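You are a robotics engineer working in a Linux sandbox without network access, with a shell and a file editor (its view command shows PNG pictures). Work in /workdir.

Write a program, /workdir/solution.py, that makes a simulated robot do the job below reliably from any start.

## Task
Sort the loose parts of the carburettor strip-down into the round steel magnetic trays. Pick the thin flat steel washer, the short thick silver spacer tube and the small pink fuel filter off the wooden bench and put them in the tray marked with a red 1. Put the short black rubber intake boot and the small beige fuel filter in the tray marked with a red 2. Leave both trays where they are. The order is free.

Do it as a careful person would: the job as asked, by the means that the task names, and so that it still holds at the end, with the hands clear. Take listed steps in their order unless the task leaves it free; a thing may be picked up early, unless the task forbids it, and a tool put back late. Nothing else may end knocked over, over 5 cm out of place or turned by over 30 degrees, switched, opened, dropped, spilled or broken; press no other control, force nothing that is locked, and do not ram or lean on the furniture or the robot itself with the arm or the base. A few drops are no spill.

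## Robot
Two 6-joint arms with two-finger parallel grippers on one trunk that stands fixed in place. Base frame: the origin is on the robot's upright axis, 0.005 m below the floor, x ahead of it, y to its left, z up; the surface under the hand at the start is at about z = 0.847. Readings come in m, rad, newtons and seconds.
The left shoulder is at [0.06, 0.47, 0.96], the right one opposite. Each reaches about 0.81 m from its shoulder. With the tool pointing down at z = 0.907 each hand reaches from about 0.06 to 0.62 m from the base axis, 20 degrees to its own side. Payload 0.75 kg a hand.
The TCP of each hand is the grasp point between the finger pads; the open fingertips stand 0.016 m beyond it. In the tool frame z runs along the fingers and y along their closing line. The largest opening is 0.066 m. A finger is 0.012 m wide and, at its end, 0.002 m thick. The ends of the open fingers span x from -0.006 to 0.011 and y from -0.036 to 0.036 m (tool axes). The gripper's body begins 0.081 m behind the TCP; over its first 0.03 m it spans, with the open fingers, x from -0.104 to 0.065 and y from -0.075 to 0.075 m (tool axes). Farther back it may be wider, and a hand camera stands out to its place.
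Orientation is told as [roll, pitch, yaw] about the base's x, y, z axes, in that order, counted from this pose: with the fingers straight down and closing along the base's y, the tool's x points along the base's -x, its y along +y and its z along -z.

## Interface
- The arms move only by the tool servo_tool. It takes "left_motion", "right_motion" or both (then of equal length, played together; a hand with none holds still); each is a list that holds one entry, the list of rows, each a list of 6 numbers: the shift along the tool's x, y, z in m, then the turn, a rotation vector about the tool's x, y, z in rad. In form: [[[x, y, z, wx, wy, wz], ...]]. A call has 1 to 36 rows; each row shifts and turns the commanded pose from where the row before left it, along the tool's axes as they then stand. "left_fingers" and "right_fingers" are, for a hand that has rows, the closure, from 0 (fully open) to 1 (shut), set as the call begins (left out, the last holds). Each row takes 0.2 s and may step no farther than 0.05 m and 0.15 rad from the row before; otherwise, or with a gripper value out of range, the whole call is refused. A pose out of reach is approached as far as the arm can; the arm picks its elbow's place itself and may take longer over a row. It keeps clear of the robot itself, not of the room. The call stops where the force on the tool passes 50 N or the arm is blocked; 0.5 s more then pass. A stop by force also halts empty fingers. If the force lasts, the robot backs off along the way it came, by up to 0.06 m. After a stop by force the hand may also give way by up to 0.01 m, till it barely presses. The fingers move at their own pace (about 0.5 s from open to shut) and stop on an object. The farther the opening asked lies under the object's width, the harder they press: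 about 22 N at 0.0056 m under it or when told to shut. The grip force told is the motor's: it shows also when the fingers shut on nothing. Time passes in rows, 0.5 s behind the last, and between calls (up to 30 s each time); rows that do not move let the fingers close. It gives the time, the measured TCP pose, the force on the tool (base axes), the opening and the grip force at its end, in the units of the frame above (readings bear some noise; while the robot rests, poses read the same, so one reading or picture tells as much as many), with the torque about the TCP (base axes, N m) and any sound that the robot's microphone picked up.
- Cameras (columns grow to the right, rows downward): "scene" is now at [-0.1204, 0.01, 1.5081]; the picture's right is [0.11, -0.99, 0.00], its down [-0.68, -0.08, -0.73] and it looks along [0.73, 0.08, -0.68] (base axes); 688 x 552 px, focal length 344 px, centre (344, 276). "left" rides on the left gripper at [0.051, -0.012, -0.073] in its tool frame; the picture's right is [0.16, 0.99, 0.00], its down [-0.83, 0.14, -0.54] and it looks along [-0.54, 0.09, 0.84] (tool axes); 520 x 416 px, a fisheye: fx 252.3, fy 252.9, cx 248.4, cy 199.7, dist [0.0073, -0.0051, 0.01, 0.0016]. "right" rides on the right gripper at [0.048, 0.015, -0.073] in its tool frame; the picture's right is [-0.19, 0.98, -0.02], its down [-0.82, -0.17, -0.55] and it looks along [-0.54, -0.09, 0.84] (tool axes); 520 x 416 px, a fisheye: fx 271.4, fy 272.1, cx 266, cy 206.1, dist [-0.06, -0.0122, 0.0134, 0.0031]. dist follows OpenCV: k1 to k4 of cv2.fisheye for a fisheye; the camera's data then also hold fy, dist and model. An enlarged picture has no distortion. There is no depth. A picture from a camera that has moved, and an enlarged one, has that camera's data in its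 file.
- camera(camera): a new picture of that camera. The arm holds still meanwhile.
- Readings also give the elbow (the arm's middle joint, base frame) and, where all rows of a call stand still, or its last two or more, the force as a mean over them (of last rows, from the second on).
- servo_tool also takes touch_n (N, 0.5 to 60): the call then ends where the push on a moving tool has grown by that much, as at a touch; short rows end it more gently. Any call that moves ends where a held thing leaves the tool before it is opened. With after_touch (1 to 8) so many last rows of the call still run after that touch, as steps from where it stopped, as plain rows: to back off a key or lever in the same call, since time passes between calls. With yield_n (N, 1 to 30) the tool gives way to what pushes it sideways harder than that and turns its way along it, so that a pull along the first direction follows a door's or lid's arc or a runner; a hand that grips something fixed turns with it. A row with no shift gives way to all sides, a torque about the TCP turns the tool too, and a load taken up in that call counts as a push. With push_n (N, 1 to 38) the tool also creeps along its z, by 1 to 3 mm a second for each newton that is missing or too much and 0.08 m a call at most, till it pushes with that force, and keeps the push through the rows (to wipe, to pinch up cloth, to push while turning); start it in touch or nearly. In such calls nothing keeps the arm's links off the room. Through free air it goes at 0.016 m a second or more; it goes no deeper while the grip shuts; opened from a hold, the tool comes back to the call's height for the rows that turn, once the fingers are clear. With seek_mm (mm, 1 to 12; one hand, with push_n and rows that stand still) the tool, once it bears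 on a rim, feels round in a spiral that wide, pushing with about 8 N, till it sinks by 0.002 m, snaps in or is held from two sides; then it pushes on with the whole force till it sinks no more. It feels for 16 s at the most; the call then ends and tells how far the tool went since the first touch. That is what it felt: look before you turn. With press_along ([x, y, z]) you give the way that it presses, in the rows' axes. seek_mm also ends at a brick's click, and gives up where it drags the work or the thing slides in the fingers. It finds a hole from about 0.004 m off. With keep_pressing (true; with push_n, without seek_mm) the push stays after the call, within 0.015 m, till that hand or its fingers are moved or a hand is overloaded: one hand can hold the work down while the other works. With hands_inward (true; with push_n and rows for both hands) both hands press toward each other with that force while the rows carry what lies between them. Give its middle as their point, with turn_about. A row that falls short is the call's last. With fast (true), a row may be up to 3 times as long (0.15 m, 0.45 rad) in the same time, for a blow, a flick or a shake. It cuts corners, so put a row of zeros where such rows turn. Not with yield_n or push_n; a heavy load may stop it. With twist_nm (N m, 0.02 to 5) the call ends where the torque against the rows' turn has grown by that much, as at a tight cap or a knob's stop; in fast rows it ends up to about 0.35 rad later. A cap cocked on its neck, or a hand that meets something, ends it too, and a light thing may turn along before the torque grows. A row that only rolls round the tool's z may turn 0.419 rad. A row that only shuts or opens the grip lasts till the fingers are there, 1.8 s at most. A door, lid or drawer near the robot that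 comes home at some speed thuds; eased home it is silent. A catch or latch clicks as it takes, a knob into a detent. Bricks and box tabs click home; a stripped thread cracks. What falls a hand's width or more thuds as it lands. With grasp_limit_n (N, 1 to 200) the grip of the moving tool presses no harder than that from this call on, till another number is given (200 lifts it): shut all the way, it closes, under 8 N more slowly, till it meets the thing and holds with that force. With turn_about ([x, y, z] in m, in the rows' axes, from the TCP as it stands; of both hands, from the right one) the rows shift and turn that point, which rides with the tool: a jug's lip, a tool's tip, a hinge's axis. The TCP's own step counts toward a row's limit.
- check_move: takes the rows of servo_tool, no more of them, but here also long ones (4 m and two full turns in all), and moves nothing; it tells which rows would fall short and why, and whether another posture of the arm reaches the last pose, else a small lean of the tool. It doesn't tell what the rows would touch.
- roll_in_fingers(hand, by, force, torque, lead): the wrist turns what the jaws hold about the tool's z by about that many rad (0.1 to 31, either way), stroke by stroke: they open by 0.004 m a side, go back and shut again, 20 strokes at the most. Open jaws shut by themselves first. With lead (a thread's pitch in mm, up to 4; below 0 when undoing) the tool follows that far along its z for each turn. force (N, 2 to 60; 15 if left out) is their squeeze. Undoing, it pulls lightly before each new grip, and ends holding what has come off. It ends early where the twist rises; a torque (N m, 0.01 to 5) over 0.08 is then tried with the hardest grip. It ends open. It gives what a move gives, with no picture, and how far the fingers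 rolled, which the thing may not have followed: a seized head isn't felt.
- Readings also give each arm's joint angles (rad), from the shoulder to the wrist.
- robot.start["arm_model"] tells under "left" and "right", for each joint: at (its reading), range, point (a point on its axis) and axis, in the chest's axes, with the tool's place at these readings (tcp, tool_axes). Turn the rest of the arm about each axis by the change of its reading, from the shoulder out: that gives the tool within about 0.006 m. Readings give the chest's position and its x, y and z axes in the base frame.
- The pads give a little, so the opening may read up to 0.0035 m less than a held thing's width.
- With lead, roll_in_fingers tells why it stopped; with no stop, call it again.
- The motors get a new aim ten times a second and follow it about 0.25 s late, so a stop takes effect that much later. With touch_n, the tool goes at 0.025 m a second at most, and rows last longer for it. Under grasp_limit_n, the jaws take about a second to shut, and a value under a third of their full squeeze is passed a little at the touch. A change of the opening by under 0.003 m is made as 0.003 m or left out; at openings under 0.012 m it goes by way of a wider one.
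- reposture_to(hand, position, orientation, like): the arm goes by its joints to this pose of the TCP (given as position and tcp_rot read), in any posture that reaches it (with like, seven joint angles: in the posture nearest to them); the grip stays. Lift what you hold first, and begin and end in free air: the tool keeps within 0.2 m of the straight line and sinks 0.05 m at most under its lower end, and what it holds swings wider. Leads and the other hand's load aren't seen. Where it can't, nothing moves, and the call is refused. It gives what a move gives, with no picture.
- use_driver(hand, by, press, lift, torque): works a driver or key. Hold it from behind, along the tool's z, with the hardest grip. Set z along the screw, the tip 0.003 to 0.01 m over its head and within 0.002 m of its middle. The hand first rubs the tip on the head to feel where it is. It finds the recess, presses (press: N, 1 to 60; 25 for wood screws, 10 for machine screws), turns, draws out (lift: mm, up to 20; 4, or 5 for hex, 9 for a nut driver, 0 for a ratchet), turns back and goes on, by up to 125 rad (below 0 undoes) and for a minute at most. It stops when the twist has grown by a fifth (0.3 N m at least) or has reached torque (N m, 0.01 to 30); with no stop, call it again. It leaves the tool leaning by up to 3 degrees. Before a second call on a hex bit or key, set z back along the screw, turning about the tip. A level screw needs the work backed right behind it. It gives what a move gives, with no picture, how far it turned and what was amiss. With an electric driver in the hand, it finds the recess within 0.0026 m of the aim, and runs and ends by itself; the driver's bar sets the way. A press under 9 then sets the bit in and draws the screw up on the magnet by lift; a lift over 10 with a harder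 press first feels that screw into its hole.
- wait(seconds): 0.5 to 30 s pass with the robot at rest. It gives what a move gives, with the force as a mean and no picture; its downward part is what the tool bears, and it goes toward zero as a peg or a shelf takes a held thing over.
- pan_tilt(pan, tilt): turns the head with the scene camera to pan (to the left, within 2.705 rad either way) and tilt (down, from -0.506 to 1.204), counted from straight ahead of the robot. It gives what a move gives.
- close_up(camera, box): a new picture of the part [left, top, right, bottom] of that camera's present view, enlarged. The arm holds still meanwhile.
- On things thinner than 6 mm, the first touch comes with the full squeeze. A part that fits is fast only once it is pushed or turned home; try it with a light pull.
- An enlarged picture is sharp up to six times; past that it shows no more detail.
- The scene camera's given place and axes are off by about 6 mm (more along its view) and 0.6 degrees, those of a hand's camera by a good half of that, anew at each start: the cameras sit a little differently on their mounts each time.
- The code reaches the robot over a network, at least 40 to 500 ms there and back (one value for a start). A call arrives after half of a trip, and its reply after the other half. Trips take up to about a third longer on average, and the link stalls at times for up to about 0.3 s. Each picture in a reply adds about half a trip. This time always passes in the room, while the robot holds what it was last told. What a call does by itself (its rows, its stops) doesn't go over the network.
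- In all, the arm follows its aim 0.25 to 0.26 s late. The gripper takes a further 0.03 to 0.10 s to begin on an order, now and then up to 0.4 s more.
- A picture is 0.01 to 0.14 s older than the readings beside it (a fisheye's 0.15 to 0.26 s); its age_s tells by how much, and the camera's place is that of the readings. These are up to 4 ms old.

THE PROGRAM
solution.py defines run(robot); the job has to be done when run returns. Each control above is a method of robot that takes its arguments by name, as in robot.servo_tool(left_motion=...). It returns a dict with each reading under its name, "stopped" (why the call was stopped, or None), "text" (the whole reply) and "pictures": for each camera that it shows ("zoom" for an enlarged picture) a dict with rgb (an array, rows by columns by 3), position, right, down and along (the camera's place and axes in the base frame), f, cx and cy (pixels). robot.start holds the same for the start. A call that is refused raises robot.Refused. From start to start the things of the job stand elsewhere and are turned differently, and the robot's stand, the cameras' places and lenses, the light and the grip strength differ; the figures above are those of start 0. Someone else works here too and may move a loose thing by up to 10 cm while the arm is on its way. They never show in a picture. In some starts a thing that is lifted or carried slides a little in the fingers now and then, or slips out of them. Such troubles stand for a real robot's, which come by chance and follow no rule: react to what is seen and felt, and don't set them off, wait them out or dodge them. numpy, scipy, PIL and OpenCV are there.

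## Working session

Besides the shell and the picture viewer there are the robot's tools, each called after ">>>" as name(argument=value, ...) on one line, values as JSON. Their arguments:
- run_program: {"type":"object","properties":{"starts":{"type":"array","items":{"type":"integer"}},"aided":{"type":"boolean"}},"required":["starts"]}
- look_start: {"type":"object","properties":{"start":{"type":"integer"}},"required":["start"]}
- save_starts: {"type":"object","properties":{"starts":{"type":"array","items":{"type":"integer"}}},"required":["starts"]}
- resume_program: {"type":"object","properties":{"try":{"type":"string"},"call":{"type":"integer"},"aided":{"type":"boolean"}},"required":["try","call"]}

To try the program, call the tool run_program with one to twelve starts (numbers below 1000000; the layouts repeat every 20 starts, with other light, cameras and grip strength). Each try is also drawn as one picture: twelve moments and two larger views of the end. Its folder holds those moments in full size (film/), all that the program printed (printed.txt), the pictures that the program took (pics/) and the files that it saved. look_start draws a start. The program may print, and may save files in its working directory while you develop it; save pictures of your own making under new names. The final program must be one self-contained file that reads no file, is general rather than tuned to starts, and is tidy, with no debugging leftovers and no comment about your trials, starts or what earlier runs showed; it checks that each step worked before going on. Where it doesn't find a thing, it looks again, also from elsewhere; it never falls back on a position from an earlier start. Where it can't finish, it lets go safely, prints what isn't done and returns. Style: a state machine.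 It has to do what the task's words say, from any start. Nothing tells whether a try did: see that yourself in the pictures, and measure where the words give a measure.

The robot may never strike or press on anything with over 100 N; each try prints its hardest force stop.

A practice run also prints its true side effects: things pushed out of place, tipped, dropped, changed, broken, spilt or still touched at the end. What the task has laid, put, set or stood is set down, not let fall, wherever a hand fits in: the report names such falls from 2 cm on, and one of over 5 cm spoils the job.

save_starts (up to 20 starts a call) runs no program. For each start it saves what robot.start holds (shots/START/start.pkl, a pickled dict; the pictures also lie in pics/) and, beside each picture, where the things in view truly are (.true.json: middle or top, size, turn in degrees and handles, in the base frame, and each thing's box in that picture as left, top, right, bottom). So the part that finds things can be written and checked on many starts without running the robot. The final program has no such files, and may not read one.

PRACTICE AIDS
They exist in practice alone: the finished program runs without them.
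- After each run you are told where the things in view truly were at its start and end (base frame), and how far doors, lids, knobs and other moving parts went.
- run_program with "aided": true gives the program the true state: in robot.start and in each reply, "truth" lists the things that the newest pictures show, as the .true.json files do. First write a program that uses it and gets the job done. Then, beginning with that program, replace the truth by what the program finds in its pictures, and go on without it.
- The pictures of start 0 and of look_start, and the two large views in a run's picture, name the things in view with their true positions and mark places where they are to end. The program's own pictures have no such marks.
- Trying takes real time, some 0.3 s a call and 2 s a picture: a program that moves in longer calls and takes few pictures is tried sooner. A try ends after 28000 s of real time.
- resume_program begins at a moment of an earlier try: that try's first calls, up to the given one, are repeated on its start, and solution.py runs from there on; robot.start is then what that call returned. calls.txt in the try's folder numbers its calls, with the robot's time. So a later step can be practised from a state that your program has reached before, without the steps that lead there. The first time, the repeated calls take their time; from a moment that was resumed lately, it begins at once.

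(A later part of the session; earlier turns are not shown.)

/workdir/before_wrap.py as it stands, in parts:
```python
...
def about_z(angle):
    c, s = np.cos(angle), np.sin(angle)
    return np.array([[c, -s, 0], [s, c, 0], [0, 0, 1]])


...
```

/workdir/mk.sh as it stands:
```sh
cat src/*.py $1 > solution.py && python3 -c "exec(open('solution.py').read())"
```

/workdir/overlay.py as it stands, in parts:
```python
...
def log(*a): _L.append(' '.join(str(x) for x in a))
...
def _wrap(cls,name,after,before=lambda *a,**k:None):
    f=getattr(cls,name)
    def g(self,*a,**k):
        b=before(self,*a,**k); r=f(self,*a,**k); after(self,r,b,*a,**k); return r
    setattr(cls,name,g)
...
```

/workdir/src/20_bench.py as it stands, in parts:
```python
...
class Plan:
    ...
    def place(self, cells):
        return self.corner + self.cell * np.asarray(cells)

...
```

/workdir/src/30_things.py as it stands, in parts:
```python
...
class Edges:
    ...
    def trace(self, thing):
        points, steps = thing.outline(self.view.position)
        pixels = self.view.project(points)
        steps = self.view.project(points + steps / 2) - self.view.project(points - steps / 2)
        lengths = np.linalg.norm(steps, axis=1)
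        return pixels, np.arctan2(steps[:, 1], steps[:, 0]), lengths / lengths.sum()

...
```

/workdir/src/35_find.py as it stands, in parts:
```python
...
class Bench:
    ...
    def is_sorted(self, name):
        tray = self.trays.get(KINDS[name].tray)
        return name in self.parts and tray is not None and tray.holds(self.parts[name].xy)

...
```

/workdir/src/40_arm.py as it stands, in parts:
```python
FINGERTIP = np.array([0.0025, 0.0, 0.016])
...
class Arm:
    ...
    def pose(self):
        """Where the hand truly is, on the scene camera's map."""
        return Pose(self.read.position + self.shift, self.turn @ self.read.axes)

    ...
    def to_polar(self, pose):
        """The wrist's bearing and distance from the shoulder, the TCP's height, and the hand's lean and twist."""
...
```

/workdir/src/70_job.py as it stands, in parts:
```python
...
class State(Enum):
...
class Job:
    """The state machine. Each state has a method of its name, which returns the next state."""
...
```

>>> run_program(starts=[47,48,49,50,51,52,53,54,55,56,57,58])

```text
start 47: the program ran to its end; ended at 463 s after 367 calls; force stops 0; side effects: none; picture: runs/030_start47/film.png
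truly, at the start (base frame, m): steel washer middle [0.326, 0.366, 0.834], turned 49.0 degrees; magnetic tray 1 top [0.352, 0.223, 0.843], turned -1.0 degrees; intake boot middle [0.363, 0.048, 0.85], turned -130.0 degrees; magnetic tray 2 top [0.487, -0.052, 0.843], turned 11.0 degrees; spacer middle [0.451, 0.32, 0.844], turned -108.0 degrees; fuel filter middle [0.525, 0.378, 0.843], turned 101.0 degrees; fuel filter middle [0.384, -0.11, 0.843], turned -75.0 degrees; magnetic tray middle [0.487, -0.052, 0.848], turned 11.0 degrees; magnetic tray middle [0.352, 0.223, 0.85], turned -1.0 degrees; grease tin lid middle [0.692, 0.008, 0.861], turned -108.0 degrees
truly, at the end (base frame, m): steel washer middle [0.34, 0.235, 0.844], turned 28.0 degrees; magnetic tray 1 top [0.352, 0.223, 0.843], turned -1.0 degrees; intake boot middle [0.504, -0.069, 0.861], turned -144.0 degrees; magnetic tray 2 top [0.487, -0.052, 0.843], turned 11.0 degrees; spacer middle [0.373, 0.238, 0.855], turned 154.0 degrees; fuel filter middle [0.353, 0.199, 0.853], turned -178.0 degrees; fuel filter middle [0.476, -0.044, 0.853], turned -126.0 degrees; magnetic tray middle [0.352, 0.223, 0.85], turned -1.0 degrees; float bowl middle [0.55, 0.638, 0.849], turned -79.0 degrees; top cover middle [0.637, 0.656, 0.929], turned -79.0 degrees; choke lever middle [0.548, 0.754, 0.901], turned to -0.0 degrees (shut 0.0, open 72.0); float bowl middle [0.536, 0.707, 0.849], turned -79.0 degrees; measuring jug middle [0.655, -0.33, 0.898], turned -158.0 degrees; throttle lever middle [0.594, 0.751, 0.927], turned to -0.0 degrees (shut 0.0, open 55.0); jet spanner middle [0.572, 0.272, 0.835], turned -25.0 degrees
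truly, parts that move: choke lever turns from 0 (shut) to 72 (open) degrees: -0 at the start, -0 to -0 on the way, -0 at the end; throttle lever turns from 0 (shut) to 55 (open) degrees: -0 at the start, -0 to -0 on the way, -0 at the end; third drain screw turns from 0 (shut) to 360 (open) degrees: 0 at the start, 0 to 0 on the way, 0 at the end; fourth drain screw turns from 0 (shut) to 360 (open) degrees: -0 at the start, -0 to -0 on the way, -0 at the end

start 48: the program ran to its end; ended at 551 s after 454 calls; force stops 0; side effects: none; picture: runs/030_start48/film.png
truly, at the start (base frame, m): steel washer middle [0.41, 0.199, 0.957], turned -102.0 degrees; magnetic tray 1 top [0.398, 0.049, 0.968], turned -177.0 degrees; intake boot middle [0.36, -0.121, 0.976], turned 84.0 degrees; magnetic tray 2 top [0.6, -0.058, 0.968], turned -89.0 degrees; spacer middle [0.373, 0.271, 0.969], turned 75.0 degrees; fuel filter middle [0.606, 0.247, 0.968], turned 6.0 degrees; fuel filter middle [0.377, -0.224, 0.968], turned -118.0 degrees; magnetic tray middle [0.398, 0.049, 0.976], turned -177.0 degrees; hardened old gasket middle [0.661, -0.403, 0.957]; measuring jug middle [0.707, -0.557, 1.031], turned -112.0 degrees; jet spanner middle [0.673, 0.227, 0.958], turned 35.0 degrees; magnetic tray middle [0.6, -0.058, 0.974], turned -89.0 degrees
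truly, at the end (base frame, m): steel washer middle [0.391, 0.069, 0.969], turned -118.0 degrees; magnetic tray 1 top [0.402, 0.055, 0.968], turned -176.0 degrees; intake boot middle [0.576, -0.045, 0.988], turned 74.0 degrees; spacer middle [0.433, 0.065, 0.981], turned 86.0 degrees; fuel filter middle [0.387, 0.029, 0.979], turned -49.0 degrees; fuel filter middle [0.611, -0.056, 0.979], turned -135.0 degrees; float bowl middle [0.627, 0.606, 0.974], turned -81.0 degrees; hardened old gasket middle [0.661, -0.403, 0.957]; float bowl middle [0.615, 0.684, 0.974], turned -81.0 degrees; measuring jug middle [0.707, -0.557, 1.031], turned -112.0 degrees; choke lever middle [0.631, 0.737, 1.034], turned to -0.0 degrees (shut 0.0, open 72.0); float bowl middle [0.603, 0.762, 0.974], turned -81.0 degrees; carburettor bank middle [0.663, 0.732, 1.014], turned -81.0 degrees; throttle lever middle [0.683, 0.732, 1.063], turned to -0.0 degrees (shut 0.0, open 55.0)
truly, parts that move: choke lever turns from 0 (shut) to 72 (open) degrees: -0 at the start, -0 to -0 on the way, -0 at the end; throttle lever turns from 0 (shut) to 55 (open) degrees: -0 at the start, -0 to -0 on the way, -0 at the end; third drain screw turns from 0 (shut) to 360 (open) degrees: 0 at the start, 0 to 0 on the way, 0 at the end; second drain screw turns from 0 (shut) to 360 (open) degrees: -0 at the start, -0 to -0 on the way, -0 at the end; fourth drain screw turns from 0 (shut) to 360 (open) degrees: 0 at the start, 0 to 0 on the way, 0 at the end; first drain screw turns from 0 (shut) to 360 (open) degrees: 0 at the start, 0 to 0 on the way, 0 at the end

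start 49: the program ran to its end; ended at 869 s after 710 calls; force stops 3, the hardest at 50 N; side effects: none; picture: runs/030_start49/film.png
truly, at the start (base frame, m): steel washer middle [0.303, 0.151, 0.874], turned -4.0 degrees; magnetic tray 1 top [0.465, 0.07, 0.884], turned -85.0 degrees; intake boot middle [0.446, -0.067, 0.892], turned 28.0 degrees; magnetic tray 2 top [0.583, -0.046, 0.884], turned -85.0 degrees; spacer middle [0.483, 0.25, 0.885], turned -140.0 degrees; fuel filter middle [0.413, 0.294, 0.884], turned 112.0 degrees; fuel filter middle [0.431, -0.282, 0.884], turned 145.0 degrees; magnetic tray middle [0.465, 0.07, 0.891], turned -85.0 degrees; magnetic tray middle [0.583, -0.046, 0.889], turned -85.0 degrees; jet spanner middle [0.624, 0.224, 0.875], turned -20.0 degrees; brass brush middle [0.641, 0.128, 0.884], turned -10.0 degrees
truly, at the end (base frame, m): steel washer middle [0.307, 0.189, 0.874], turned 18.0 degrees; magnetic tray 1 top [0.465, 0.07, 0.884], turned -85.0 degrees; intake boot middle [0.59, -0.062, 0.903], turned 6.0 degrees; magnetic tray 2 top [0.583, -0.045, 0.884], turned -85.0 degrees; spacer middle [0.478, 0.09, 0.896], turned 135.0 degrees; fuel filter middle [0.443, 0.058, 0.895], turned 120.0 degrees; fuel filter middle [0.561, -0.018, 0.895], turned -124.0 degrees; float bowl middle [0.564, 0.565, 0.89], turned -77.0 degrees; float bowl middle [0.547, 0.636, 0.89], turned -77.0 degrees; choke lever middle [0.558, 0.686, 0.945], turned to -0.0 degrees (shut 0.0, open 72.0); top cover middle [0.654, 0.586, 0.974], turned -77.0 degrees; throttle lever middle [0.606, 0.684, 0.971], turned to -0.0 degrees (shut 0.0, open 55.0); carburettor bank middle [0.587, 0.683, 0.926], turned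 -77.0 degrees; float bowl middle [0.531, 0.707, 0.89], turned -77.0 degrees; top cover middle [0.621, 0.728, 0.974], turned -77.0 degrees; measuring jug middle [0.699, -0.545, 0.941], turned -94.0 degrees
truly, parts that move: choke lever turns from 0 (shut) to 72 (open) degrees: -0 at the start, -0 to -0 on the way, -0 at the end; throttle lever turns from 0 (shut) to 55 (open) degrees: -0 at the start, -0 to -0 on the way, -0 at the end; fourth drain screw turns from 0 (shut) to 360 (open) degrees: 0 at the start, 0 to 0 on the way, 0 at the end; third drain screw turns from 0 (shut) to 360 (open) degrees: 0 at the start, 0 to 0 on the way, 0 at the end
The washer slipped out of the fingers.
The washer slipped out of the fingers.
The washer slipped out of the fingers.
The washer slipped out of the fingers.
The washer slipped out of the fingers.
The washer slipped out of the fingers.
The washer slipped out of the fingers.
The washer slipped out of the fingers.
The washer slipped out of the fingers.
The washer slipped out of the fingers.
Not done: the washer is not known to be in tray 1.
Not done: the washer slipped out of the fingers and has not been set down since.

start 50: the program ran to its end; ended at 484 s after 390 calls; force stops 0; side effects: none; picture: runs/030_start50/film.png
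truly, at the start (base frame, m): steel washer middle [0.506, 0.109, 0.87], turned 125.0 degrees; magnetic tray 1 top [0.333, -0.057, 0.88], turned -42.0 degrees; intake boot middle [0.276, -0.209, 0.888], turned -149.0 degrees; magnetic tray 2 top [0.466, -0.246, 0.88], turned -90.0 degrees; spacer middle [0.445, 0.156, 0.881], turned -174.0 degrees; fuel filter middle [0.456, 0.225, 0.88], turned -128.0 degrees; fuel filter middle [0.577, -0.245, 0.88], turned 141.0 degrees; float bowl middle [0.5, 0.686, 0.886], turned -80.0 degrees; choke lever middle [0.539, 0.592, 0.94], turned to -0.0 degrees (shut 0.0, open 72.0); magnetic tray middle [0.333, -0.057, 0.887], turned -42.0 degrees; top cover middle [0.59, 0.702, 0.969], turned -80.0 degrees; float bowl middle [0.513, 0.615, 0.886], turned -80.0 degrees; throttle lever middle [0.587, 0.588, 0.967], turned to -0.0 degrees (shut 0.0, open 55.0); top cover middle [0.603, 0.631, 0.969], turned -80.0 degrees; carburettor bank middle [0.568, 0.588, 0.922], turned -80.0 degrees; float bowl middle [0.526, 0.543, 0.886], turned -80.0 degrees
truly, at the end (base frame, m): steel washer middle [0.324, -0.034, 0.881], turned 141.0 degrees; magnetic tray 1 top [0.332, -0.057, 0.88], turned -42.0 degrees; intake boot middle [0.465, -0.264, 0.899], turned 129.0 degrees; magnetic tray 2 top [0.466, -0.246, 0.88], turned -90.0 degrees; spacer middle [0.314, -0.061, 0.892], turned 133.0 degrees; fuel filter middle [0.347, -0.058, 0.891], turned 103.0 degrees; fuel filter middle [0.463, -0.226, 0.891], turned -151.0 degrees; choke lever middle [0.539, 0.592, 0.94], turned to -0.0 degrees (shut 0.0, open 72.0); float bowl middle [0.539, 0.472, 0.886], turned -80.0 degrees; float bowl middle [0.526, 0.543, 0.886], turned -80.0 degrees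; throttle lever middle [0.587, 0.588, 0.967], turned to -0.0 degrees (shut 0.0, open 55.0); carburettor bank middle [0.568, 0.588, 0.922], turned -80.0 degrees; top cover middle [0.629, 0.488, 0.969], turned -80.0 degrees; top cover middle [0.616, 0.56, 0.969], turned -80.0 degrees; float bowl middle [0.513, 0.615, 0.886], turned -80.0 degrees; top cover middle [0.603, 0.631, 0.969], turned -80.0 degrees
truly, parts that move: choke lever turns from 0 (shut) to 72 (open) degrees: -0 at the start, -0 to -0 on the way, -0 at the end; throttle lever turns from 0 (shut) to 55 (open) degrees: -0 at the start, -0 to -0 on the way, -0 at the end; third drain screw turns from 0 (shut) to 360 (open) degrees: 0 at the start, 0 to 0 on the way, 0 at the end; fourth drain screw turns from 0 (shut) to 360 (open) degrees: 0 at the start, 0 to 0 on the way, 0 at the end; caliper slider slides from 0 (shut) to 145 (open) mm: 57.8 at the start, 57.8 to 57.8 on the way, 57.8 at the end
The washer slipped out of the fingers.

start 51: the program ran to its end; ended at 467 s after 405 calls; force stops 0; side effects: none; picture: runs/030_start51/film.png
truly, at the start (base frame, m): steel washer middle [0.548, 0.366, 0.969], turned -100.0 degrees; magnetic tray 1 top [0.381, 0.199, 0.98], turned 155.0 degrees; intake boot middle [0.353, 0.018, 0.988], turned 123.0 degrees; magnetic tray 2 top [0.617, 0.009, 0.98], turned -116.0 degrees; spacer middle [0.637, 0.394, 0.981], turned -64.0 degrees; fuel filter middle [0.589, 0.294, 0.98], turned 7.0 degrees; fuel filter middle [0.495, -0.178, 0.98], turned -48.0 degrees; magnetic tray middle [0.381, 0.199, 0.988], turned 155.0 degrees; measuring jug middle [0.654, -0.412, 1.04], turned -122.0 degrees; hardened old gasket middle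 [0.598, -0.255, 0.969]; magnetic tray middle [0.617, 0.009, 0.986], turned -116.0 degrees
truly, at the end (base frame, m): steel washer middle [0.372, 0.211, 0.981], turned -108.0 degrees; magnetic tray 1 top [0.382, 0.2, 0.98], turned 155.0 degrees; intake boot middle [0.612, 0.041, 1.001], turned 156.0 degrees; magnetic tray 2 top [0.617, 0.009, 0.98], turned -116.0 degrees; spacer middle [0.367, 0.18, 0.993], turned -42.0 degrees; fuel filter middle [0.401, 0.214, 0.992], turned -55.0 degrees; fuel filter middle [0.624, -0.002, 0.992], turned 40.0 degrees; magnetic tray middle [0.382, 0.2, 0.988], turned 155.0 degrees; measuring jug middle [0.654, -0.412, 1.04], turned -122.0 degrees; hardened old gasket middle [0.598, -0.255, 0.969]; jet spanner middle [0.688, 0.33, 0.97], turned 1.0 degrees
truly, parts that move: fourth drain screw turns from 0 (shut) to 360 (open) degrees: 0 at the start, 0 to 0 on the way, 0 at the end; caliper slider slides from 0 (shut) to 162 (open) mm: 64.7 at the start, 64.7 to 64.7 on the way, 64.7 at the end

start 52: the program ran to its end; ended at 493 s after 433 calls; force stops 0; side effects: none; picture: runs/030_start52/film.png
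truly, at the start (base frame, m): magnetic tray 1 top [0.46, 0.012, 0.939], turned -109.0 degrees; intake boot middle [0.546, -0.198, 0.947], turned 155.0 degrees; magnetic tray 2 top [0.69, -0.13, 0.939], turned -88.0 degrees; spacer middle [0.474, 0.203, 0.94], turned 168.0 degrees; fuel filter middle [0.723, 0.188, 0.939], turned -68.0 degrees; fuel filter middle [0.671, -0.271, 0.939], turned -16.0 degrees; magnetic tray middle [0.46, 0.012, 0.946], turned -109.0 degrees
truly, at the end (base frame, m): magnetic tray 1 top [0.46, 0.013, 0.939], turned -109.0 degrees; intake boot middle [0.695, -0.148, 0.959], turned 172.0 degrees; magnetic tray 2 top [0.692, -0.129, 0.939], turned -87.0 degrees; spacer middle [0.478, 0.027, 0.951], turned 131.0 degrees; fuel filter middle [0.446, 0.0, 0.95], turned -54.0 degrees; fuel filter middle [0.676, -0.114, 0.95], turned 28.0 degrees; float bowl middle [0.704, 0.523, 0.945], turned -80.0 degrees; float bowl middle [0.691, 0.6, 0.945], turned -80.0 degrees; choke lever middle [0.706, 0.653, 1.004], turned to -0.0 degrees (shut 0.0, open 72.0); float bowl middle [0.678, 0.677, 0.945], turned -80.0 degrees
truly, parts that move: choke lever turns from 0 (shut) to 72 (open) degrees: -0 at the start, -0 to -0 on the way, -0 at the end; fourth drain screw turns from 0 (shut) to 360 (open) degrees: 0 at the start, 0 to 0 on the way, 0 at the end; third drain screw turns from 0 (shut) to 360 (open) degrees: 0 at the start, 0 to 0 on the way, 0 at the end; caliper slider slides from 0 (shut) to 155 (open) mm: 62.1 at the start, 62.1 to 62.1 on the way, 62.1 at the end

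start 53: the program ran to its end; ended at 556 s after 351 calls; force stops 0; side effects: none; picture: runs/030_start53/film.png
truly, at the start (base frame, m): steel washer middle [0.197, 0.826, 0.944], turned -112.0 degrees; magnetic tray 1 top [0.329, 0.617, 0.956], turned -39.0 degrees; intake boot middle [0.523, 0.518, 0.964], turned -103.0 degrees; magnetic tray 2 top [0.549, 0.726, 0.956], turned -38.0 degrees; spacer middle [0.252, 0.802, 0.956], turned 160.0 degrees; fuel filter middle [0.251, 0.953, 0.955], turned -30.0 degrees; fuel filter middle [0.661, 0.656, 0.955], turned -84.0 degrees; magnetic tray middle [0.329, 0.617, 0.963], turned -39.0 degrees; magnetic tray middle [0.549, 0.726, 0.961], turned -38.0 degrees
truly, at the end (base frame, m): steel washer middle [0.347, 0.627, 0.957], turned -131.0 degrees; magnetic tray 1 top [0.33, 0.617, 0.956], turned -39.0 degrees; intake boot middle [0.524, 0.718, 0.976], turned -34.0 degrees; magnetic tray 2 top [0.55, 0.727, 0.956], turned -39.0 degrees; spacer middle [0.311, 0.635, 0.968], turned -108.0 degrees; fuel filter middle [0.334, 0.598, 0.967], turned 176.0 degrees; fuel filter middle [0.553, 0.729, 0.967], turned -63.0 degrees; magnetic tray middle [0.33, 0.617, 0.963], turned -39.0 degrees; magnetic tray middle [0.55, 0.727, 0.961], turned -39.0 degrees; brass brush middle [0.507, 0.895, 0.955], turned 45.0 degrees; jet spanner middle [0.383, 0.968, 0.946], turned -3.0 degrees
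truly, parts that move: choke lever turns from 0 (shut) to 72 (open) degrees: -0 at the start, -0 to -0 on the way, -0 at the end; spray button slides from 0 (shut) to 3 (open) mm: -0 at the start, -0 to -0 on the way, -0 at the end; fourth drain screw turns from 0 (shut) to 360 (open) degrees: 0 at the start, 0 to 0 on the way, 0 at the end; third drain screw turns from 0 (shut) to 360 (open) degrees: 0 at the start, 0 to 0 on the way, 0 at the end; caliper slider slides from 0 (shut) to 157 (open) mm: 62.8 at the start, 62.8 to 62.8 on the way, 62.8 at the end

start 54: the program ran to its end; ended at 422 s after 401 calls; force stops 0; side effects: none; picture: runs/030_start54/film.png
truly, at the start (base frame, m): steel washer middle [0.514, 0.187, 0.836], turned -132.0 degrees; magnetic tray 1 top [0.392, 0.152, 0.846], turned 27.0 degrees; intake boot middle [0.548, -0.09, 0.853], turned 161.0 degrees; magnetic tray 2 top [0.567, 0.029, 0.846], turned -89.0 degrees; spacer middle [0.392, 0.39, 0.846], turned -168.0 degrees; fuel filter middle [0.621, 0.302, 0.845], turned 57.0 degrees; fuel filter middle [0.581, -0.166, 0.845], turned 167.0 degrees; magnetic tray middle [0.392, 0.152, 0.852], turned 27.0 degrees; jet spanner middle [0.566, 0.214, 0.837], turned -24.0 degrees; magnetic tray middle [0.567, 0.029, 0.851], turned -89.0 degrees; grease brush middle [0.721, 0.092, 0.839], turned -1.0 degrees
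truly, at the end (base frame, m): steel washer middle [0.408, 0.138, 0.847], turned -155.0 degrees; magnetic tray 1 top [0.391, 0.152, 0.846], turned 27.0 degrees; intake boot middle [0.55, 0.047, 0.864], turned 154.0 degrees; magnetic tray 2 top [0.563, 0.025, 0.846], turned -89.0 degrees; spacer middle [0.403, 0.185, 0.857], turned -179.0 degrees; fuel filter middle [0.376, 0.143, 0.856], turned -58.0 degrees; fuel filter middle [0.576, 0.001, 0.856], turned -147.0 degrees; measuring jug middle [0.594, -0.392, 0.907], turned -86.0 degrees; float bowl middle [0.596, 0.617, 0.851], turned -82.0 degrees; top cover middle [0.684, 0.63, 0.932], turned -82.0 degrees; float bowl middle [0.586, 0.687, 0.851], turned -82.0 degrees; magnetic tray middle [0.391, 0.152, 0.852], turned 27.0 degrees; choke lever middle [0.6, 0.734, 0.904], turned to -0.0 degrees (shut 0.0, open 72.0); throttle lever middle [0.646, 0.729, 0.93], turned to -0.0 degrees (shut 0.0, open 55.0)
truly, parts that move: choke lever turns from 0 (shut) to 72 (open) degrees: -0 at the start, -0 to -0 on the way, -0 at the end; third drain screw turns from 0 (shut) to 360 (open) degrees: 0 at the start, 0 to 0 on the way, 0 at the end; throttle lever turns from 0 (shut) to 55 (open) degrees: -0 at the start, -0 to -0 on the way, -0 at the end; fourth drain screw turns from 0 (shut) to 360 (open) degrees: 0 at the start, 0 to 0 on the way, 0 at the end; caliper slider slides from 0 (shut) to 140 (open) mm: 56 at the start, 56 to 56 on the way, 56 at the end

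start 55: the program ran to its end; ended at 512 s after 457 calls; force stops 0; side effects: none; picture: runs/030_start55/film.png
truly, at the start (base frame, m): steel washer middle [0.42, 0.188, 0.939], turned -105.0 degrees; magnetic tray 1 top [0.452, 0.041, 0.951], turned -17.0 degrees; intake boot middle [0.541, -0.215, 0.959], turned 25.0 degrees; magnetic tray 2 top [0.671, -0.06, 0.951], turned -84.0 degrees; spacer middle [0.442, 0.371, 0.951], turned 160.0 degrees; fuel filter middle [0.595, 0.263, 0.95], turned 103.0 degrees; fuel filter middle [0.661, -0.303, 0.95], turned 145.0 degrees; magnetic tray middle [0.452, 0.041, 0.958], turned -17.0 degrees
truly, at the end (base frame, m): steel washer middle [0.442, 0.053, 0.952], turned -115.0 degrees; magnetic tray 1 top [0.453, 0.041, 0.951], turned -17.0 degrees; intake boot middle [0.645, -0.05, 0.971], turned 31.0 degrees; magnetic tray 2 top [0.671, -0.06, 0.951], turned -84.0 degrees; spacer middle [0.434, 0.022, 0.963], turned 133.0 degrees; fuel filter middle [0.47, 0.046, 0.962], turned 118.0 degrees; fuel filter middle [0.681, -0.071, 0.962], turned -145.0 degrees; float bowl middle [0.639, 0.599, 0.957], turned -76.0 degrees; float bowl middle [0.62, 0.675, 0.957], turned -76.0 degrees; choke lever middle [0.631, 0.729, 1.016], turned to -0.0 degrees (shut 0.0, open 72.0); float bowl middle [0.601, 0.751, 0.957], turned -76.0 degrees; top cover middle [0.736, 0.623, 1.047], turned -76.0 degrees; carburettor bank middle [0.662, 0.726, 0.996], turned -76.0 degrees; throttle lever middle [0.682, 0.728, 1.045], turned to -0.0 degrees (shut 0.0, open 55.0)
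truly, parts that move: choke lever turns from 0 (shut) to 72 (open) degrees: -0 at the start, -0 to -0 on the way, -0 at the end; throttle lever turns from 0 (shut) to 55 (open) degrees: -0 at the start, -0 to -0 on the way, -0 at the end; third drain screw turns from 0 (shut) to 360 (open) degrees: 0 at the start, 0 to 0 on the way, 0 at the end; fourth drain screw turns from 0 (shut) to 360 (open) degrees: 0 at the start, 0 to 0 on the way, 0 at the end; caliper slider slides from 0 (shut) to 157 (open) mm: 62.7 at the start, 62.7 to 62.7 on the way, 62.7 at the end
The washer slipped out of the fingers.

start 56: the program ran to its end; ended at 548 s after 337 calls; force stops 0; side effects: none; picture: runs/030_start56/film.png
truly, at the start (base frame, m): steel washer middle [0.43, -0.463, 0.967], turned -163.0 degrees; magnetic tray 1 top [0.384, -0.596, 0.978], turned -144.0 degrees; intake boot middle [0.155, -0.777, 0.986], turned 176.0 degrees; magnetic tray 2 top [0.422, -0.835, 0.978], turned -136.0 degrees; spacer middle [0.484, -0.52, 0.979], turned -98.0 degrees; fuel filter middle [0.66, -0.486, 0.978], turned -18.0 degrees; fuel filter middle [0.235, -0.908, 0.978], turned 175.0 degrees; magnetic tray middle [0.384, -0.596, 0.986], turned -144.0 degrees
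truly, at the end (base frame, m): magnetic tray 1 top [0.386, -0.596, 0.978], turned -144.0 degrees; intake boot middle [0.395, -0.851, 0.998], turned -143.0 degrees; magnetic tray 2 top [0.415, -0.834, 0.978], turned -138.0 degrees; fuel filter middle [0.379, -0.588, 0.99], turned 11.0 degrees; fuel filter middle [0.423, -0.827, 0.99], turned 147.0 degrees; magnetic tray middle [0.386, -0.596, 0.986], turned -144.0 degrees
truly, parts that move: choke lever turns from 0 (shut) to 72 (open) degrees: -0 at the start, -0 to -0 on the way, -0 at the end; throttle lever turns from 0 (shut) to 55 (open) degrees: -0 at the start, -0 to -0 on the way, -0 at the end; caliper slider slides from 0 (shut) to 160 (open) mm: 63.8 at the start, 63.8 to 63.8 on the way, 63.8 at the end

start 57: the program ran to its end; ended at 543 s after 452 calls; force stops 0; side effects: none; picture: runs/030_start57/film.png
truly, at the start (base frame, m): magnetic tray 1 top [0.41, -0.03, 0.879], turned 138.0 degrees; intake boot middle [0.532, -0.287, 0.886], turned 157.0 degrees; magnetic tray 2 top [0.696, -0.181, 0.879], turned -6.0 degrees; spacer middle [0.53, 0.107, 0.88], turned 115.0 degrees; fuel filter middle [0.598, 0.205, 0.879], turned 88.0 degrees; fuel filter middle [0.493, -0.186, 0.879], turned 88.0 degrees; magnetic tray middle [0.41, -0.03, 0.886], turned 138.0 degrees; float bowl middle [0.577, 0.705, 0.885], turned -77.0 degrees; float bowl middle [0.593, 0.634, 0.885], turned -77.0 degrees; choke lever middle [0.62, 0.614, 0.939], turned to -0.0 degrees (shut 0.0, open 72.0); top cover middle [0.666, 0.725, 0.968], turned -77.0 degrees; carburettor bank middle [0.649, 0.61, 0.92], turned -77.0 degrees; float bowl middle [0.609, 0.564, 0.885], turned -77.0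 degrees; throttle lever middle [0.667, 0.612, 0.965], turned to -0.0 degrees (shut 0.0, open 55.0); top cover middle [0.682, 0.655, 0.968], turned -77.0 degrees; top cover middle [0.698, 0.585, 0.968], turned -77.0 degrees
truly, at the end (base frame, m): magnetic tray 1 top [0.411, -0.026, 0.879], turned 138.0 degrees; intake boot middle [0.678, -0.17, 0.897], turned 166.0 degrees; magnetic tray 2 top [0.698, -0.181, 0.879], turned -6.0 degrees; spacer middle [0.433, -0.013, 0.89], turned 126.0 degrees; fuel filter middle [0.405, -0.038, 0.889], turned 140.0 degrees; fuel filter middle [0.707, -0.202, 0.889], turned 23.0 degrees; choke lever middle [0.62, 0.614, 0.939], turned to -0.0 degrees (shut 0.0, open 72.0); float bowl middle [0.609, 0.564, 0.885], turned -77.0 degrees; float bowl middle [0.625, 0.494, 0.885], turned -77.0 degrees; float bowl middle [0.593, 0.634, 0.885], turned -77.0 degrees; throttle lever middle [0.667, 0.612, 0.965], turned to -0.0 degrees (shut 0.0, open 55.0); carburettor bank middle [0.649, 0.61, 0.92], turned -77.0 degrees; top cover middle [0.698, 0.585, 0.968], turned -77.0 degrees; float bowl middle [0.577, 0.705, 0.885], turned -77.0 degrees; top cover middle [0.682, 0.655, 0.968], turned -77.0 degrees; top cover middle [0.666, 0.725, 0.968], turned -77.0 degrees
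truly, parts that move: choke lever turns from 0 (shut) to 72 (open) degrees: -0 at the start, -0 to -0 on the way, -0 at the end; throttle lever turns from 0 (shut) to 55 (open) degrees: -0 at the start, -0 to -0 on the way, -0 at the end; second drain screw turns from 0 (shut) to 360 (open) degrees: -0 at the start, -0 to -0 on the way, -0 at the end; first drain screw turns from 0 (shut) to 360 (open) degrees: 0 at the start, 0 to 0 on the way, 0 at the end; fourth drain screw turns from 0 (shut) to 360 (open) degrees: 0 at the start, 0 to 0 on the way, 0 at the end; third drain screw turns from 0 (shut) to 360 (open) degrees: 0 at the start, 0 to 0 on the way, 0 at the end; caliper slider slides from 0 (shut) to 144 (open) mm: 57.5 at the start, 57.5 to 57.5 on the way, 57.5 at the end
The washer slipped out of the fingers.

start 58: the program ran to its end; ended at 540 s after 381 calls; force stops 0; side effects: none; picture: runs/030_start58/film.png
truly, at the start (base frame, m): steel washer middle [0.463, 0.282, 0.945], turned 59.0 degrees; magnetic tray 1 top [0.376, -0.023, 0.956], turned -160.0 degrees; intake boot middle [0.408, -0.285, 0.964], turned -157.0 degrees; magnetic tray 2 top [0.583, -0.101, 0.956], turned -87.0 degrees; spacer middle [0.546, 0.329, 0.957], turned 6.0 degrees; fuel filter middle [0.533, 0.18, 0.956], turned 99.0 degrees; fuel filter middle [0.556, -0.232, 0.956], turned 130.0 degrees; magnetic tray middle [0.376, -0.023, 0.964], turned -160.0 degrees; magnetic tray middle [0.583, -0.101, 0.961], turned -87.0 degrees; brass brush middle [0.638, 0.06, 0.955], turned -19.0 degrees; jet spanner middle [0.651, 0.163, 0.946], turned 8.0 degrees
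truly, at the end (base frame, m): steel washer middle [0.366, -0.006, 0.957], turned 10.0 degrees; magnetic tray 1 top [0.377, -0.023, 0.956], turned -160.0 degrees; intake boot middle [0.558, -0.086, 0.976], turned -163.0 degrees; spacer middle [0.386, -0.008, 0.968], turned -72.0 degrees; fuel filter middle [0.37, -0.036, 0.967], turned 137.0 degrees; fuel filter middle [0.596, -0.122, 0.967], turned -167.0 degrees; float bowl middle [0.586, 0.565, 0.962], turned -79.0 degrees; float bowl middle [0.571, 0.643, 0.962], turned -79.0 degrees; choke lever middle [0.585, 0.697, 1.022], turned to -0.0 degrees (shut 0.0, open 72.0); hardened old gasket middle [0.635, -0.412, 0.945]; top cover middle [0.686, 0.584, 1.054], turned -79.0 degrees; float bowl middle [0.556, 0.721, 0.962], turned -79.0 degrees; carburettor bank middle [0.617, 0.692, 1.002], turned -79.0 degrees; throttle lever middle [0.637, 0.693, 1.051], turned to -0.0 degrees (shut 0.0, open 55.0); measuring jug middle [0.697, -0.661, 1.026], turned -75.0 degrees; top cover middle [0.655, 0.74, 1.054], turned -79.0 degrees
truly, parts that move: choke lever turns from 0 (shut) to 72 (open) degrees: -0 at the start, -0 to -0 on the way, -0 at the end; throttle lever turns from 0 (shut) to 55 (open) degrees: -0 at the start, -0 to -0 on the way, -0 at the end; fourth drain screw turns from 0 (shut) to 360 (open) degrees: 0 at the start, 0 to 0 on the way, 0 at the end; third drain screw turns from 0 (shut) to 360 (open) degrees: 0 at the start, 0 to 0 on the way, 0 at the end
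```

```bash
cd /workdir && ls runs/030_start49 && head -c 1500 runs/030_start49/calls.txt; echo; cat overlay.py; cat wl.py
```

```text
calls.txt
film
film.png
pics
printed.txt
solution.py
1 5.4 s servo_tool
2 10.8 s servo_tool
3 10.9 s camera
4 11.1 s close_up
5 11.3 s close_up
6 11.4 s close_up
7 11.6 s close_up
8 11.8 s close_up
9 11.9 s close_up
10 12.1 s close_up
11 12.3 s close_up
12 12.4 s close_up
13 12.7 s close_up
14 12.9 s close_up
15 13.1 s close_up
16 13.3 s close_up
17 13.4 s close_up
18 13.6 s close_up
19 13.8 s close_up
20 13.9 s close_up
21 14.1 s close_up
22 16.0 s servo_tool
23 17.2 s servo_tool
24 17.4 s camera
25 17.5 s close_up
26 17.7 s close_up
27 19.6 s servo_tool
28 23.0 s servo_tool
29 24.4 s servo_tool
30 24.5 s close_up
31 24.8 s close_up
32 36.5 s servo_tool
33 39.3 s servo_tool
34 39.4 s close_up
35 40.4 s close_up
36 42.1 s servo_tool
37 43.7 s servo_tool
38 44.7 s servo_tool
39 44.8 s close_up
40 45.5 s close_up
41 47.2 s servo_tool
42 48.4 s servo_tool
43 50.6 s servo_tool
44 52.0 s servo_tool
45 54.2 s servo_tool
46 55.0 s reposture_to
47 56.7 s servo_tool
48 56.8 s close_up
49 58.0 s close_up
50 60.0 s servo_tool
51 61.6 s servo_tool
52 62.6 s servo_tool
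53 62.9 s close_up
54 63.6 s close_up
55 65.4 s servo_tool
56 66.4 s servo_tool
57 68.7 s servo_tool
58 70.1 s servo_tool
59 72.3 s servo_tool
60 73.1 s reposture_to
61 74.8 s servo_tool
62 74.9 s close_up
63 76.0 s close_up
64 77.8 s servo_tool
65 79.5 s servo_tool
66 80.5 s servo_tool
67 80.6 s close_up
68 81.3 s close_up
69 83.5 s servo_tool
70 85.7 s servo_tool
71 87.9 s servo_tool
72 90.5 s servo_tool
73 92.4 s servo_tool
74 94.2 s servo_tool
75 95.8 s servo_tool
76 96.6


# ---- development overlay
import pickle, traceback
np.set_printoptions(precision=1,suppress=True,linewidth=2000)
_L=[]; _S=[]
def log(*a): _L.append(' '.join(str(x) for x in a))
def say(*a): log('!!',*a); _S.append(' '.join(str(x) for x in a))
def _wrap(cls,name,after,before=lambda *a,**k:None):
    f=getattr(cls,name)
    def g(self,*a,**k):
        b=before(self,*a,**k); r=f(self,*a,**k); after(self,r,b,*a,**k); return r
    setattr(cls,name,g)
def _hold(h):
    p=h.arm.to_polar(h.pose); return f"{h.arm.name[0]} {h.part.name} p{np.degrees(h.pose.pitch):.0f} tw{np.degrees(p[5]):.0f} r{p[1]:.3f} w{h.width*1e3:.0f}+{h.play*1e3:.0f} c{h.cost:.1f}"
_T=[]
def _state(n):
    def after(j,r,b):
        x=''
        if n in('survey','measure','search') and j.bench:
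            B=j.bench; x=f"z{B.z:.3f} s{B.size:.2f} {''.join(sorted(B.trays))} "+' '.join(f"{k[:4]}{p.score:.2f}@{p.xy[0]:.3f},{p.xy[1]:.3f}" for k,p in B.parts.items())
        if n=='survey':
            v=j.scene; k=j.entered[State.SURVEY]
            pickle.dump(dict(mosaic=(cv2.imencode('.jpg',v.rgb,[1,97])[1],v.lens,v.axes,v.position,v.valid[::2,::2])),open(f'scene{k}.pkl','wb'))
        if r in(State.APPROACH,State.GRASP): x=_hold(j.grip)
        if n=='grasp': x=f'opening {j.grip.arm.opening}'
        if r is State.RELEASE: x=_hold(j.place)+f' opening {j.grip.arm.opening}'
        if n=='check':
            p=j.bench.parts.get(j.place.part.name)
            if p: x=f"{p.score:.2f} moved {distance(p.xy,j.place.part.xy)*1e3:.0f} off {distance(p.xy,j.bench.trays[KINDS[p.name].tray].xy)*1e3:.0f}"
        log(f'== {n} -> {r.name}',x)
        usual={'survey':'MEASURE CHOOSE','measure':'CHOOSE','choose':'APPROACH SURVEY FINISH','approach':'GRASP','grasp':'CARRY','carry':'RELEASE','release':'CHECK','check':'CHOOSE','finish':'DONE'}
        if r.name not in usual.get(n,''): say(n,j.grip.part.name[:5] if j.grip else '','->',r.name)
    _wrap(Job,n,after)
for _s in State:
    if _s is not State.DONE: _state(_s.name.lower())
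def _err(a,pose):
    R=about_z(a.to_polar(pose)[0]); return f"{(a.pose.position-pose.position)@R*1e3}{np.degrees(rows_along([pose,a.pose])[0,3:])} lag{(a.read.position-a.aim.position)@R*1e3} F{a.reply[a.name+'_force']}"
def _note(a,r,b,reply):
    a.reply=reply; x=[l for l in reply['text'].split('\n') if not l.startswith(('t:','left_','right_','chest','head')) and 'joints allow' not in l]
    if x: log('   text',reply['t'],' | '.join(x)[:400])
_wrap(Arm,'note',_note)
_wrap(Arm,'rise',lambda a,r,b,z:log('  rise',b,a.aim_known,'lag',(a.read.position-a.aim.position)*1e3),lambda a,z:a.aim_known)
_wrap(Job,'holding',lambda j,r,b:(log if r else say)('  holding',r,j.grip.arm.reply['t'],j.grip.arm.opening,j.grip.arm.reply[j.grip.arm.name+'_grip_force']))
_wrap(Arm,'follow',lambda a,r,b,*x,**k:r and say('stop',a.reply['t'],r[:75],a.reply[a.name+'_force']))
_wrap(Arm,'settle',lambda a,r,b,pose,**k:log('  settle',r,_err(a,pose)))
_wrap(Arm,'lower',lambda a,r,b,pose,**k:log('  lower',a.reply['t'],_err(a,pose)))
_wrap(Arm,'bear_down',lambda a,r,b,*x,**k:log('  bear',_err(a,b),f'roll{np.degrees(a.pose.axes[2,1]):.1f}'),lambda a,*x,**k:a.pose)
_wrap(Arm,'calibrate',lambda a,r,b:b[0]<.85 and (log if a.mount_fit>=.85 else say)('  cal',a.name,(a.mount[1]-b[1])*1e3,round(a.mount_fit,2)),lambda a:(a.mount_fit,a.mount[1]))
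_wrap(Job,'travel',lambda j,r,b,a,pose,*x:(log if r else say)('  travel',r,_err(a,pose)))
_wrap(Job,'localise',lambda j,r,b,a,*x:log('  loc',_err(a,b).split(' lag')[0],'wrist',(a.wrist(a.pose)-a.wrist(b))*1e3) if r else say('noloc',j.grip and j.grip.part.name[:5],x),lambda j,a,*x:a.pose)
_wrap(Job,'rescale',lambda j,r,b,f,a,p:log('  rescale',round(f,3),f'z{j.bench.z:.3f}',' '.join(f"{k[:4]}@{p.xy[0]:.3f},{p.xy[1]:.3f}" for k,p in j.bench.parts.items())))
_wrap(Job,'inspect_tray',lambda j,r,b,a,d:r or say('tray missed',d))
_V=[]
def _conf(B,r,b,view,part):
    q=r or B.rate(view,part,.012)
    if view is not B.scene: _V.append((dict(view.__dict__,rgb=cv2.imencode('.png',view.rgb)[1],valid=cv2.imencode('.png',view.valid)[1]),q.__dict__,{k:t.__dict__ for k,t in B.trays.items()},{k:t.__dict__ for k,t in B.parts.items()},B.z))
    log('  confirm',len(_V)-1 if view is not B.scene else 'scene',part.name,bool(r),f'{q.score:.2f}',(q.xy-part.xy)*1e3)
_wrap(Bench,'confirm',_conf)
def run(robot):
    try: Job(robot).run()
    except Exception: print(traceback.format_exc()[-900:])
    open('log.txt','w').write('\n'.join(_L)); pickle.dump(_V,open('views.pkl','wb')); print('; '.join(_S)[:700])
_E=[]
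_wrap(Arm,'steer',lambda a,r,b,pose,*x,**k:_E.append((a.pose.position[2]-pose.position[2],pose)))
def _glide(a,r,b,poses):
    e=[x*1e3 for x,p in _E if p is not poses[0]] or [0]; zs=[p.position[2]*1e3 for p in poses]
    log('  glide',r,len(poses),'lift',np.int32(np.array(zs)-min(zs)),'first',np.array([x*1e3 for x,p in _E if p is poses[0]]),'err',np.int32(np.rint(e)))
_wrap(Arm,'glide',_glide,lambda a,p:_E.clear())
import sys,glob,re
for d in sorted(sum([glob.glob(f'runs/{a}_start*') for a in sys.argv[1:]],[])):
    try: L=open(d+'/log.txt').read().split('\n')
    except: continue
    on=False
    for l in L:
        if l.startswith('== approach -> GRASP') and 'washer' in l: on=True; s=d[5:].replace('_start','_')+' '+' '.join(l.split()[4:9])
        elif on and l.startswith('  lower'): s+=' | L'+re.sub(r'\s+',' ',l[l.index('['):l.index(' lag')])+' Fz'+l.split(',')[-1]
        elif on and l.startswith('  bear'): s+=' B'+re.sub(r'\s+',' ',l[l.index('['):l.index(' lag')])+' Fz'+l.split(',')[-1]
        elif on and l.startswith('  level'): s+=' V'+re.sub(r'\s+',' ',l[l.index('['):l.index(' lag')])+' Fz'+l.split(',')[-1]
        elif on and l.startswith('  rescale'): s+=' rs'+l.split()[1]
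        elif on and l.startswith('== grasp'): on=False; print(('OK  ' if 'CARRY' in l else 'MISS'),s.replace('washer ','').replace('[ ','['),l.split()[-1])
```

View /workdir/runs/030_start49/film.png

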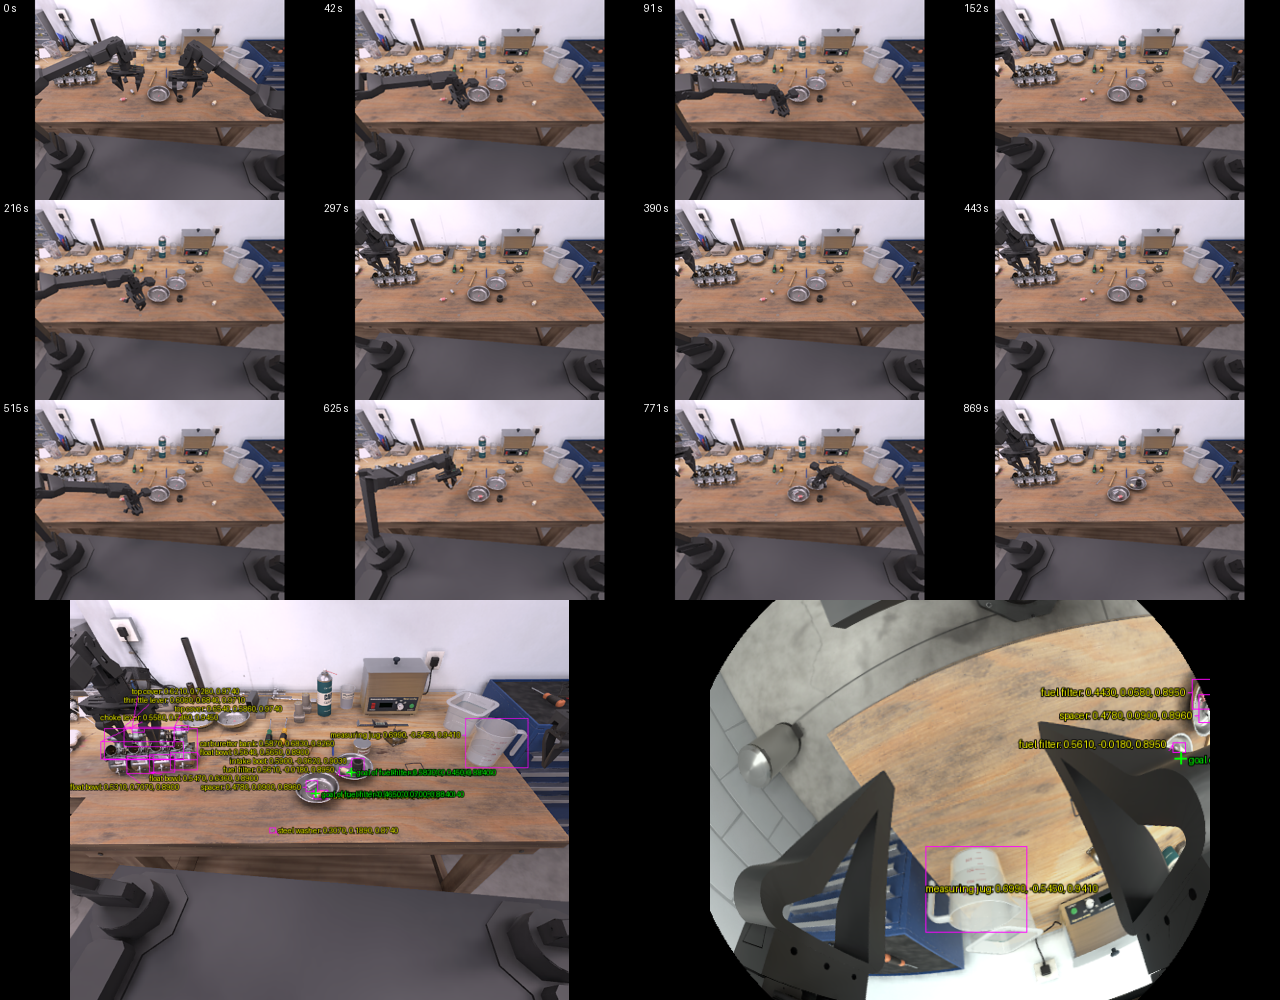

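```bash
cd /workdir
cat > trace.py <<'EOF'

def _tr(a,r,b,aims,*x,**k):
    R=about_z(a.to_polar(a.read)[0]); J=_J[0]
    if J.bench and a.pose.position[2]<J.bench.z+0.085:
        tip=a.pose.place(FINGERTIP)
        log(f"     t{a.reply['t']:.1f} tip{(tip-[0,0,J.bench.z])@R*1e3} aim{(a.aim.position+a.shift-[0,0,J.bench.z])@R*1e3} roll{np.degrees(a.pose.axes[2,1]):.1f} pit{np.degrees(a.pose.axes[2,0]):.1f} w{a.opening*1e3:.1f} g{a.reply[a.name+'_grip_force']} F{np.array(a.reply[a.name+'_force'])@R}",{q:v for q,v in k.items() if q in('opening','push_n','grasp_limit_n')})
_wrap(Arm,'follow',_tr)
_J=[]
_wrap(Job,'__init__',lambda j,r,b,robot:_J.append(j))
_choose=Job.choose
def _ch(j):
    if j.bench and (j.bench.is_sorted('washer') and 'washer' not in j.not_set_down or j.approaches['washer']>=6): return State.FINISH
    return _choose(j)
Job.choose=_ch
Job.unsorted=lambda j:[]
EOF
sh mk.sh "overlay.py trace.py"
```

```text
(no output)
```

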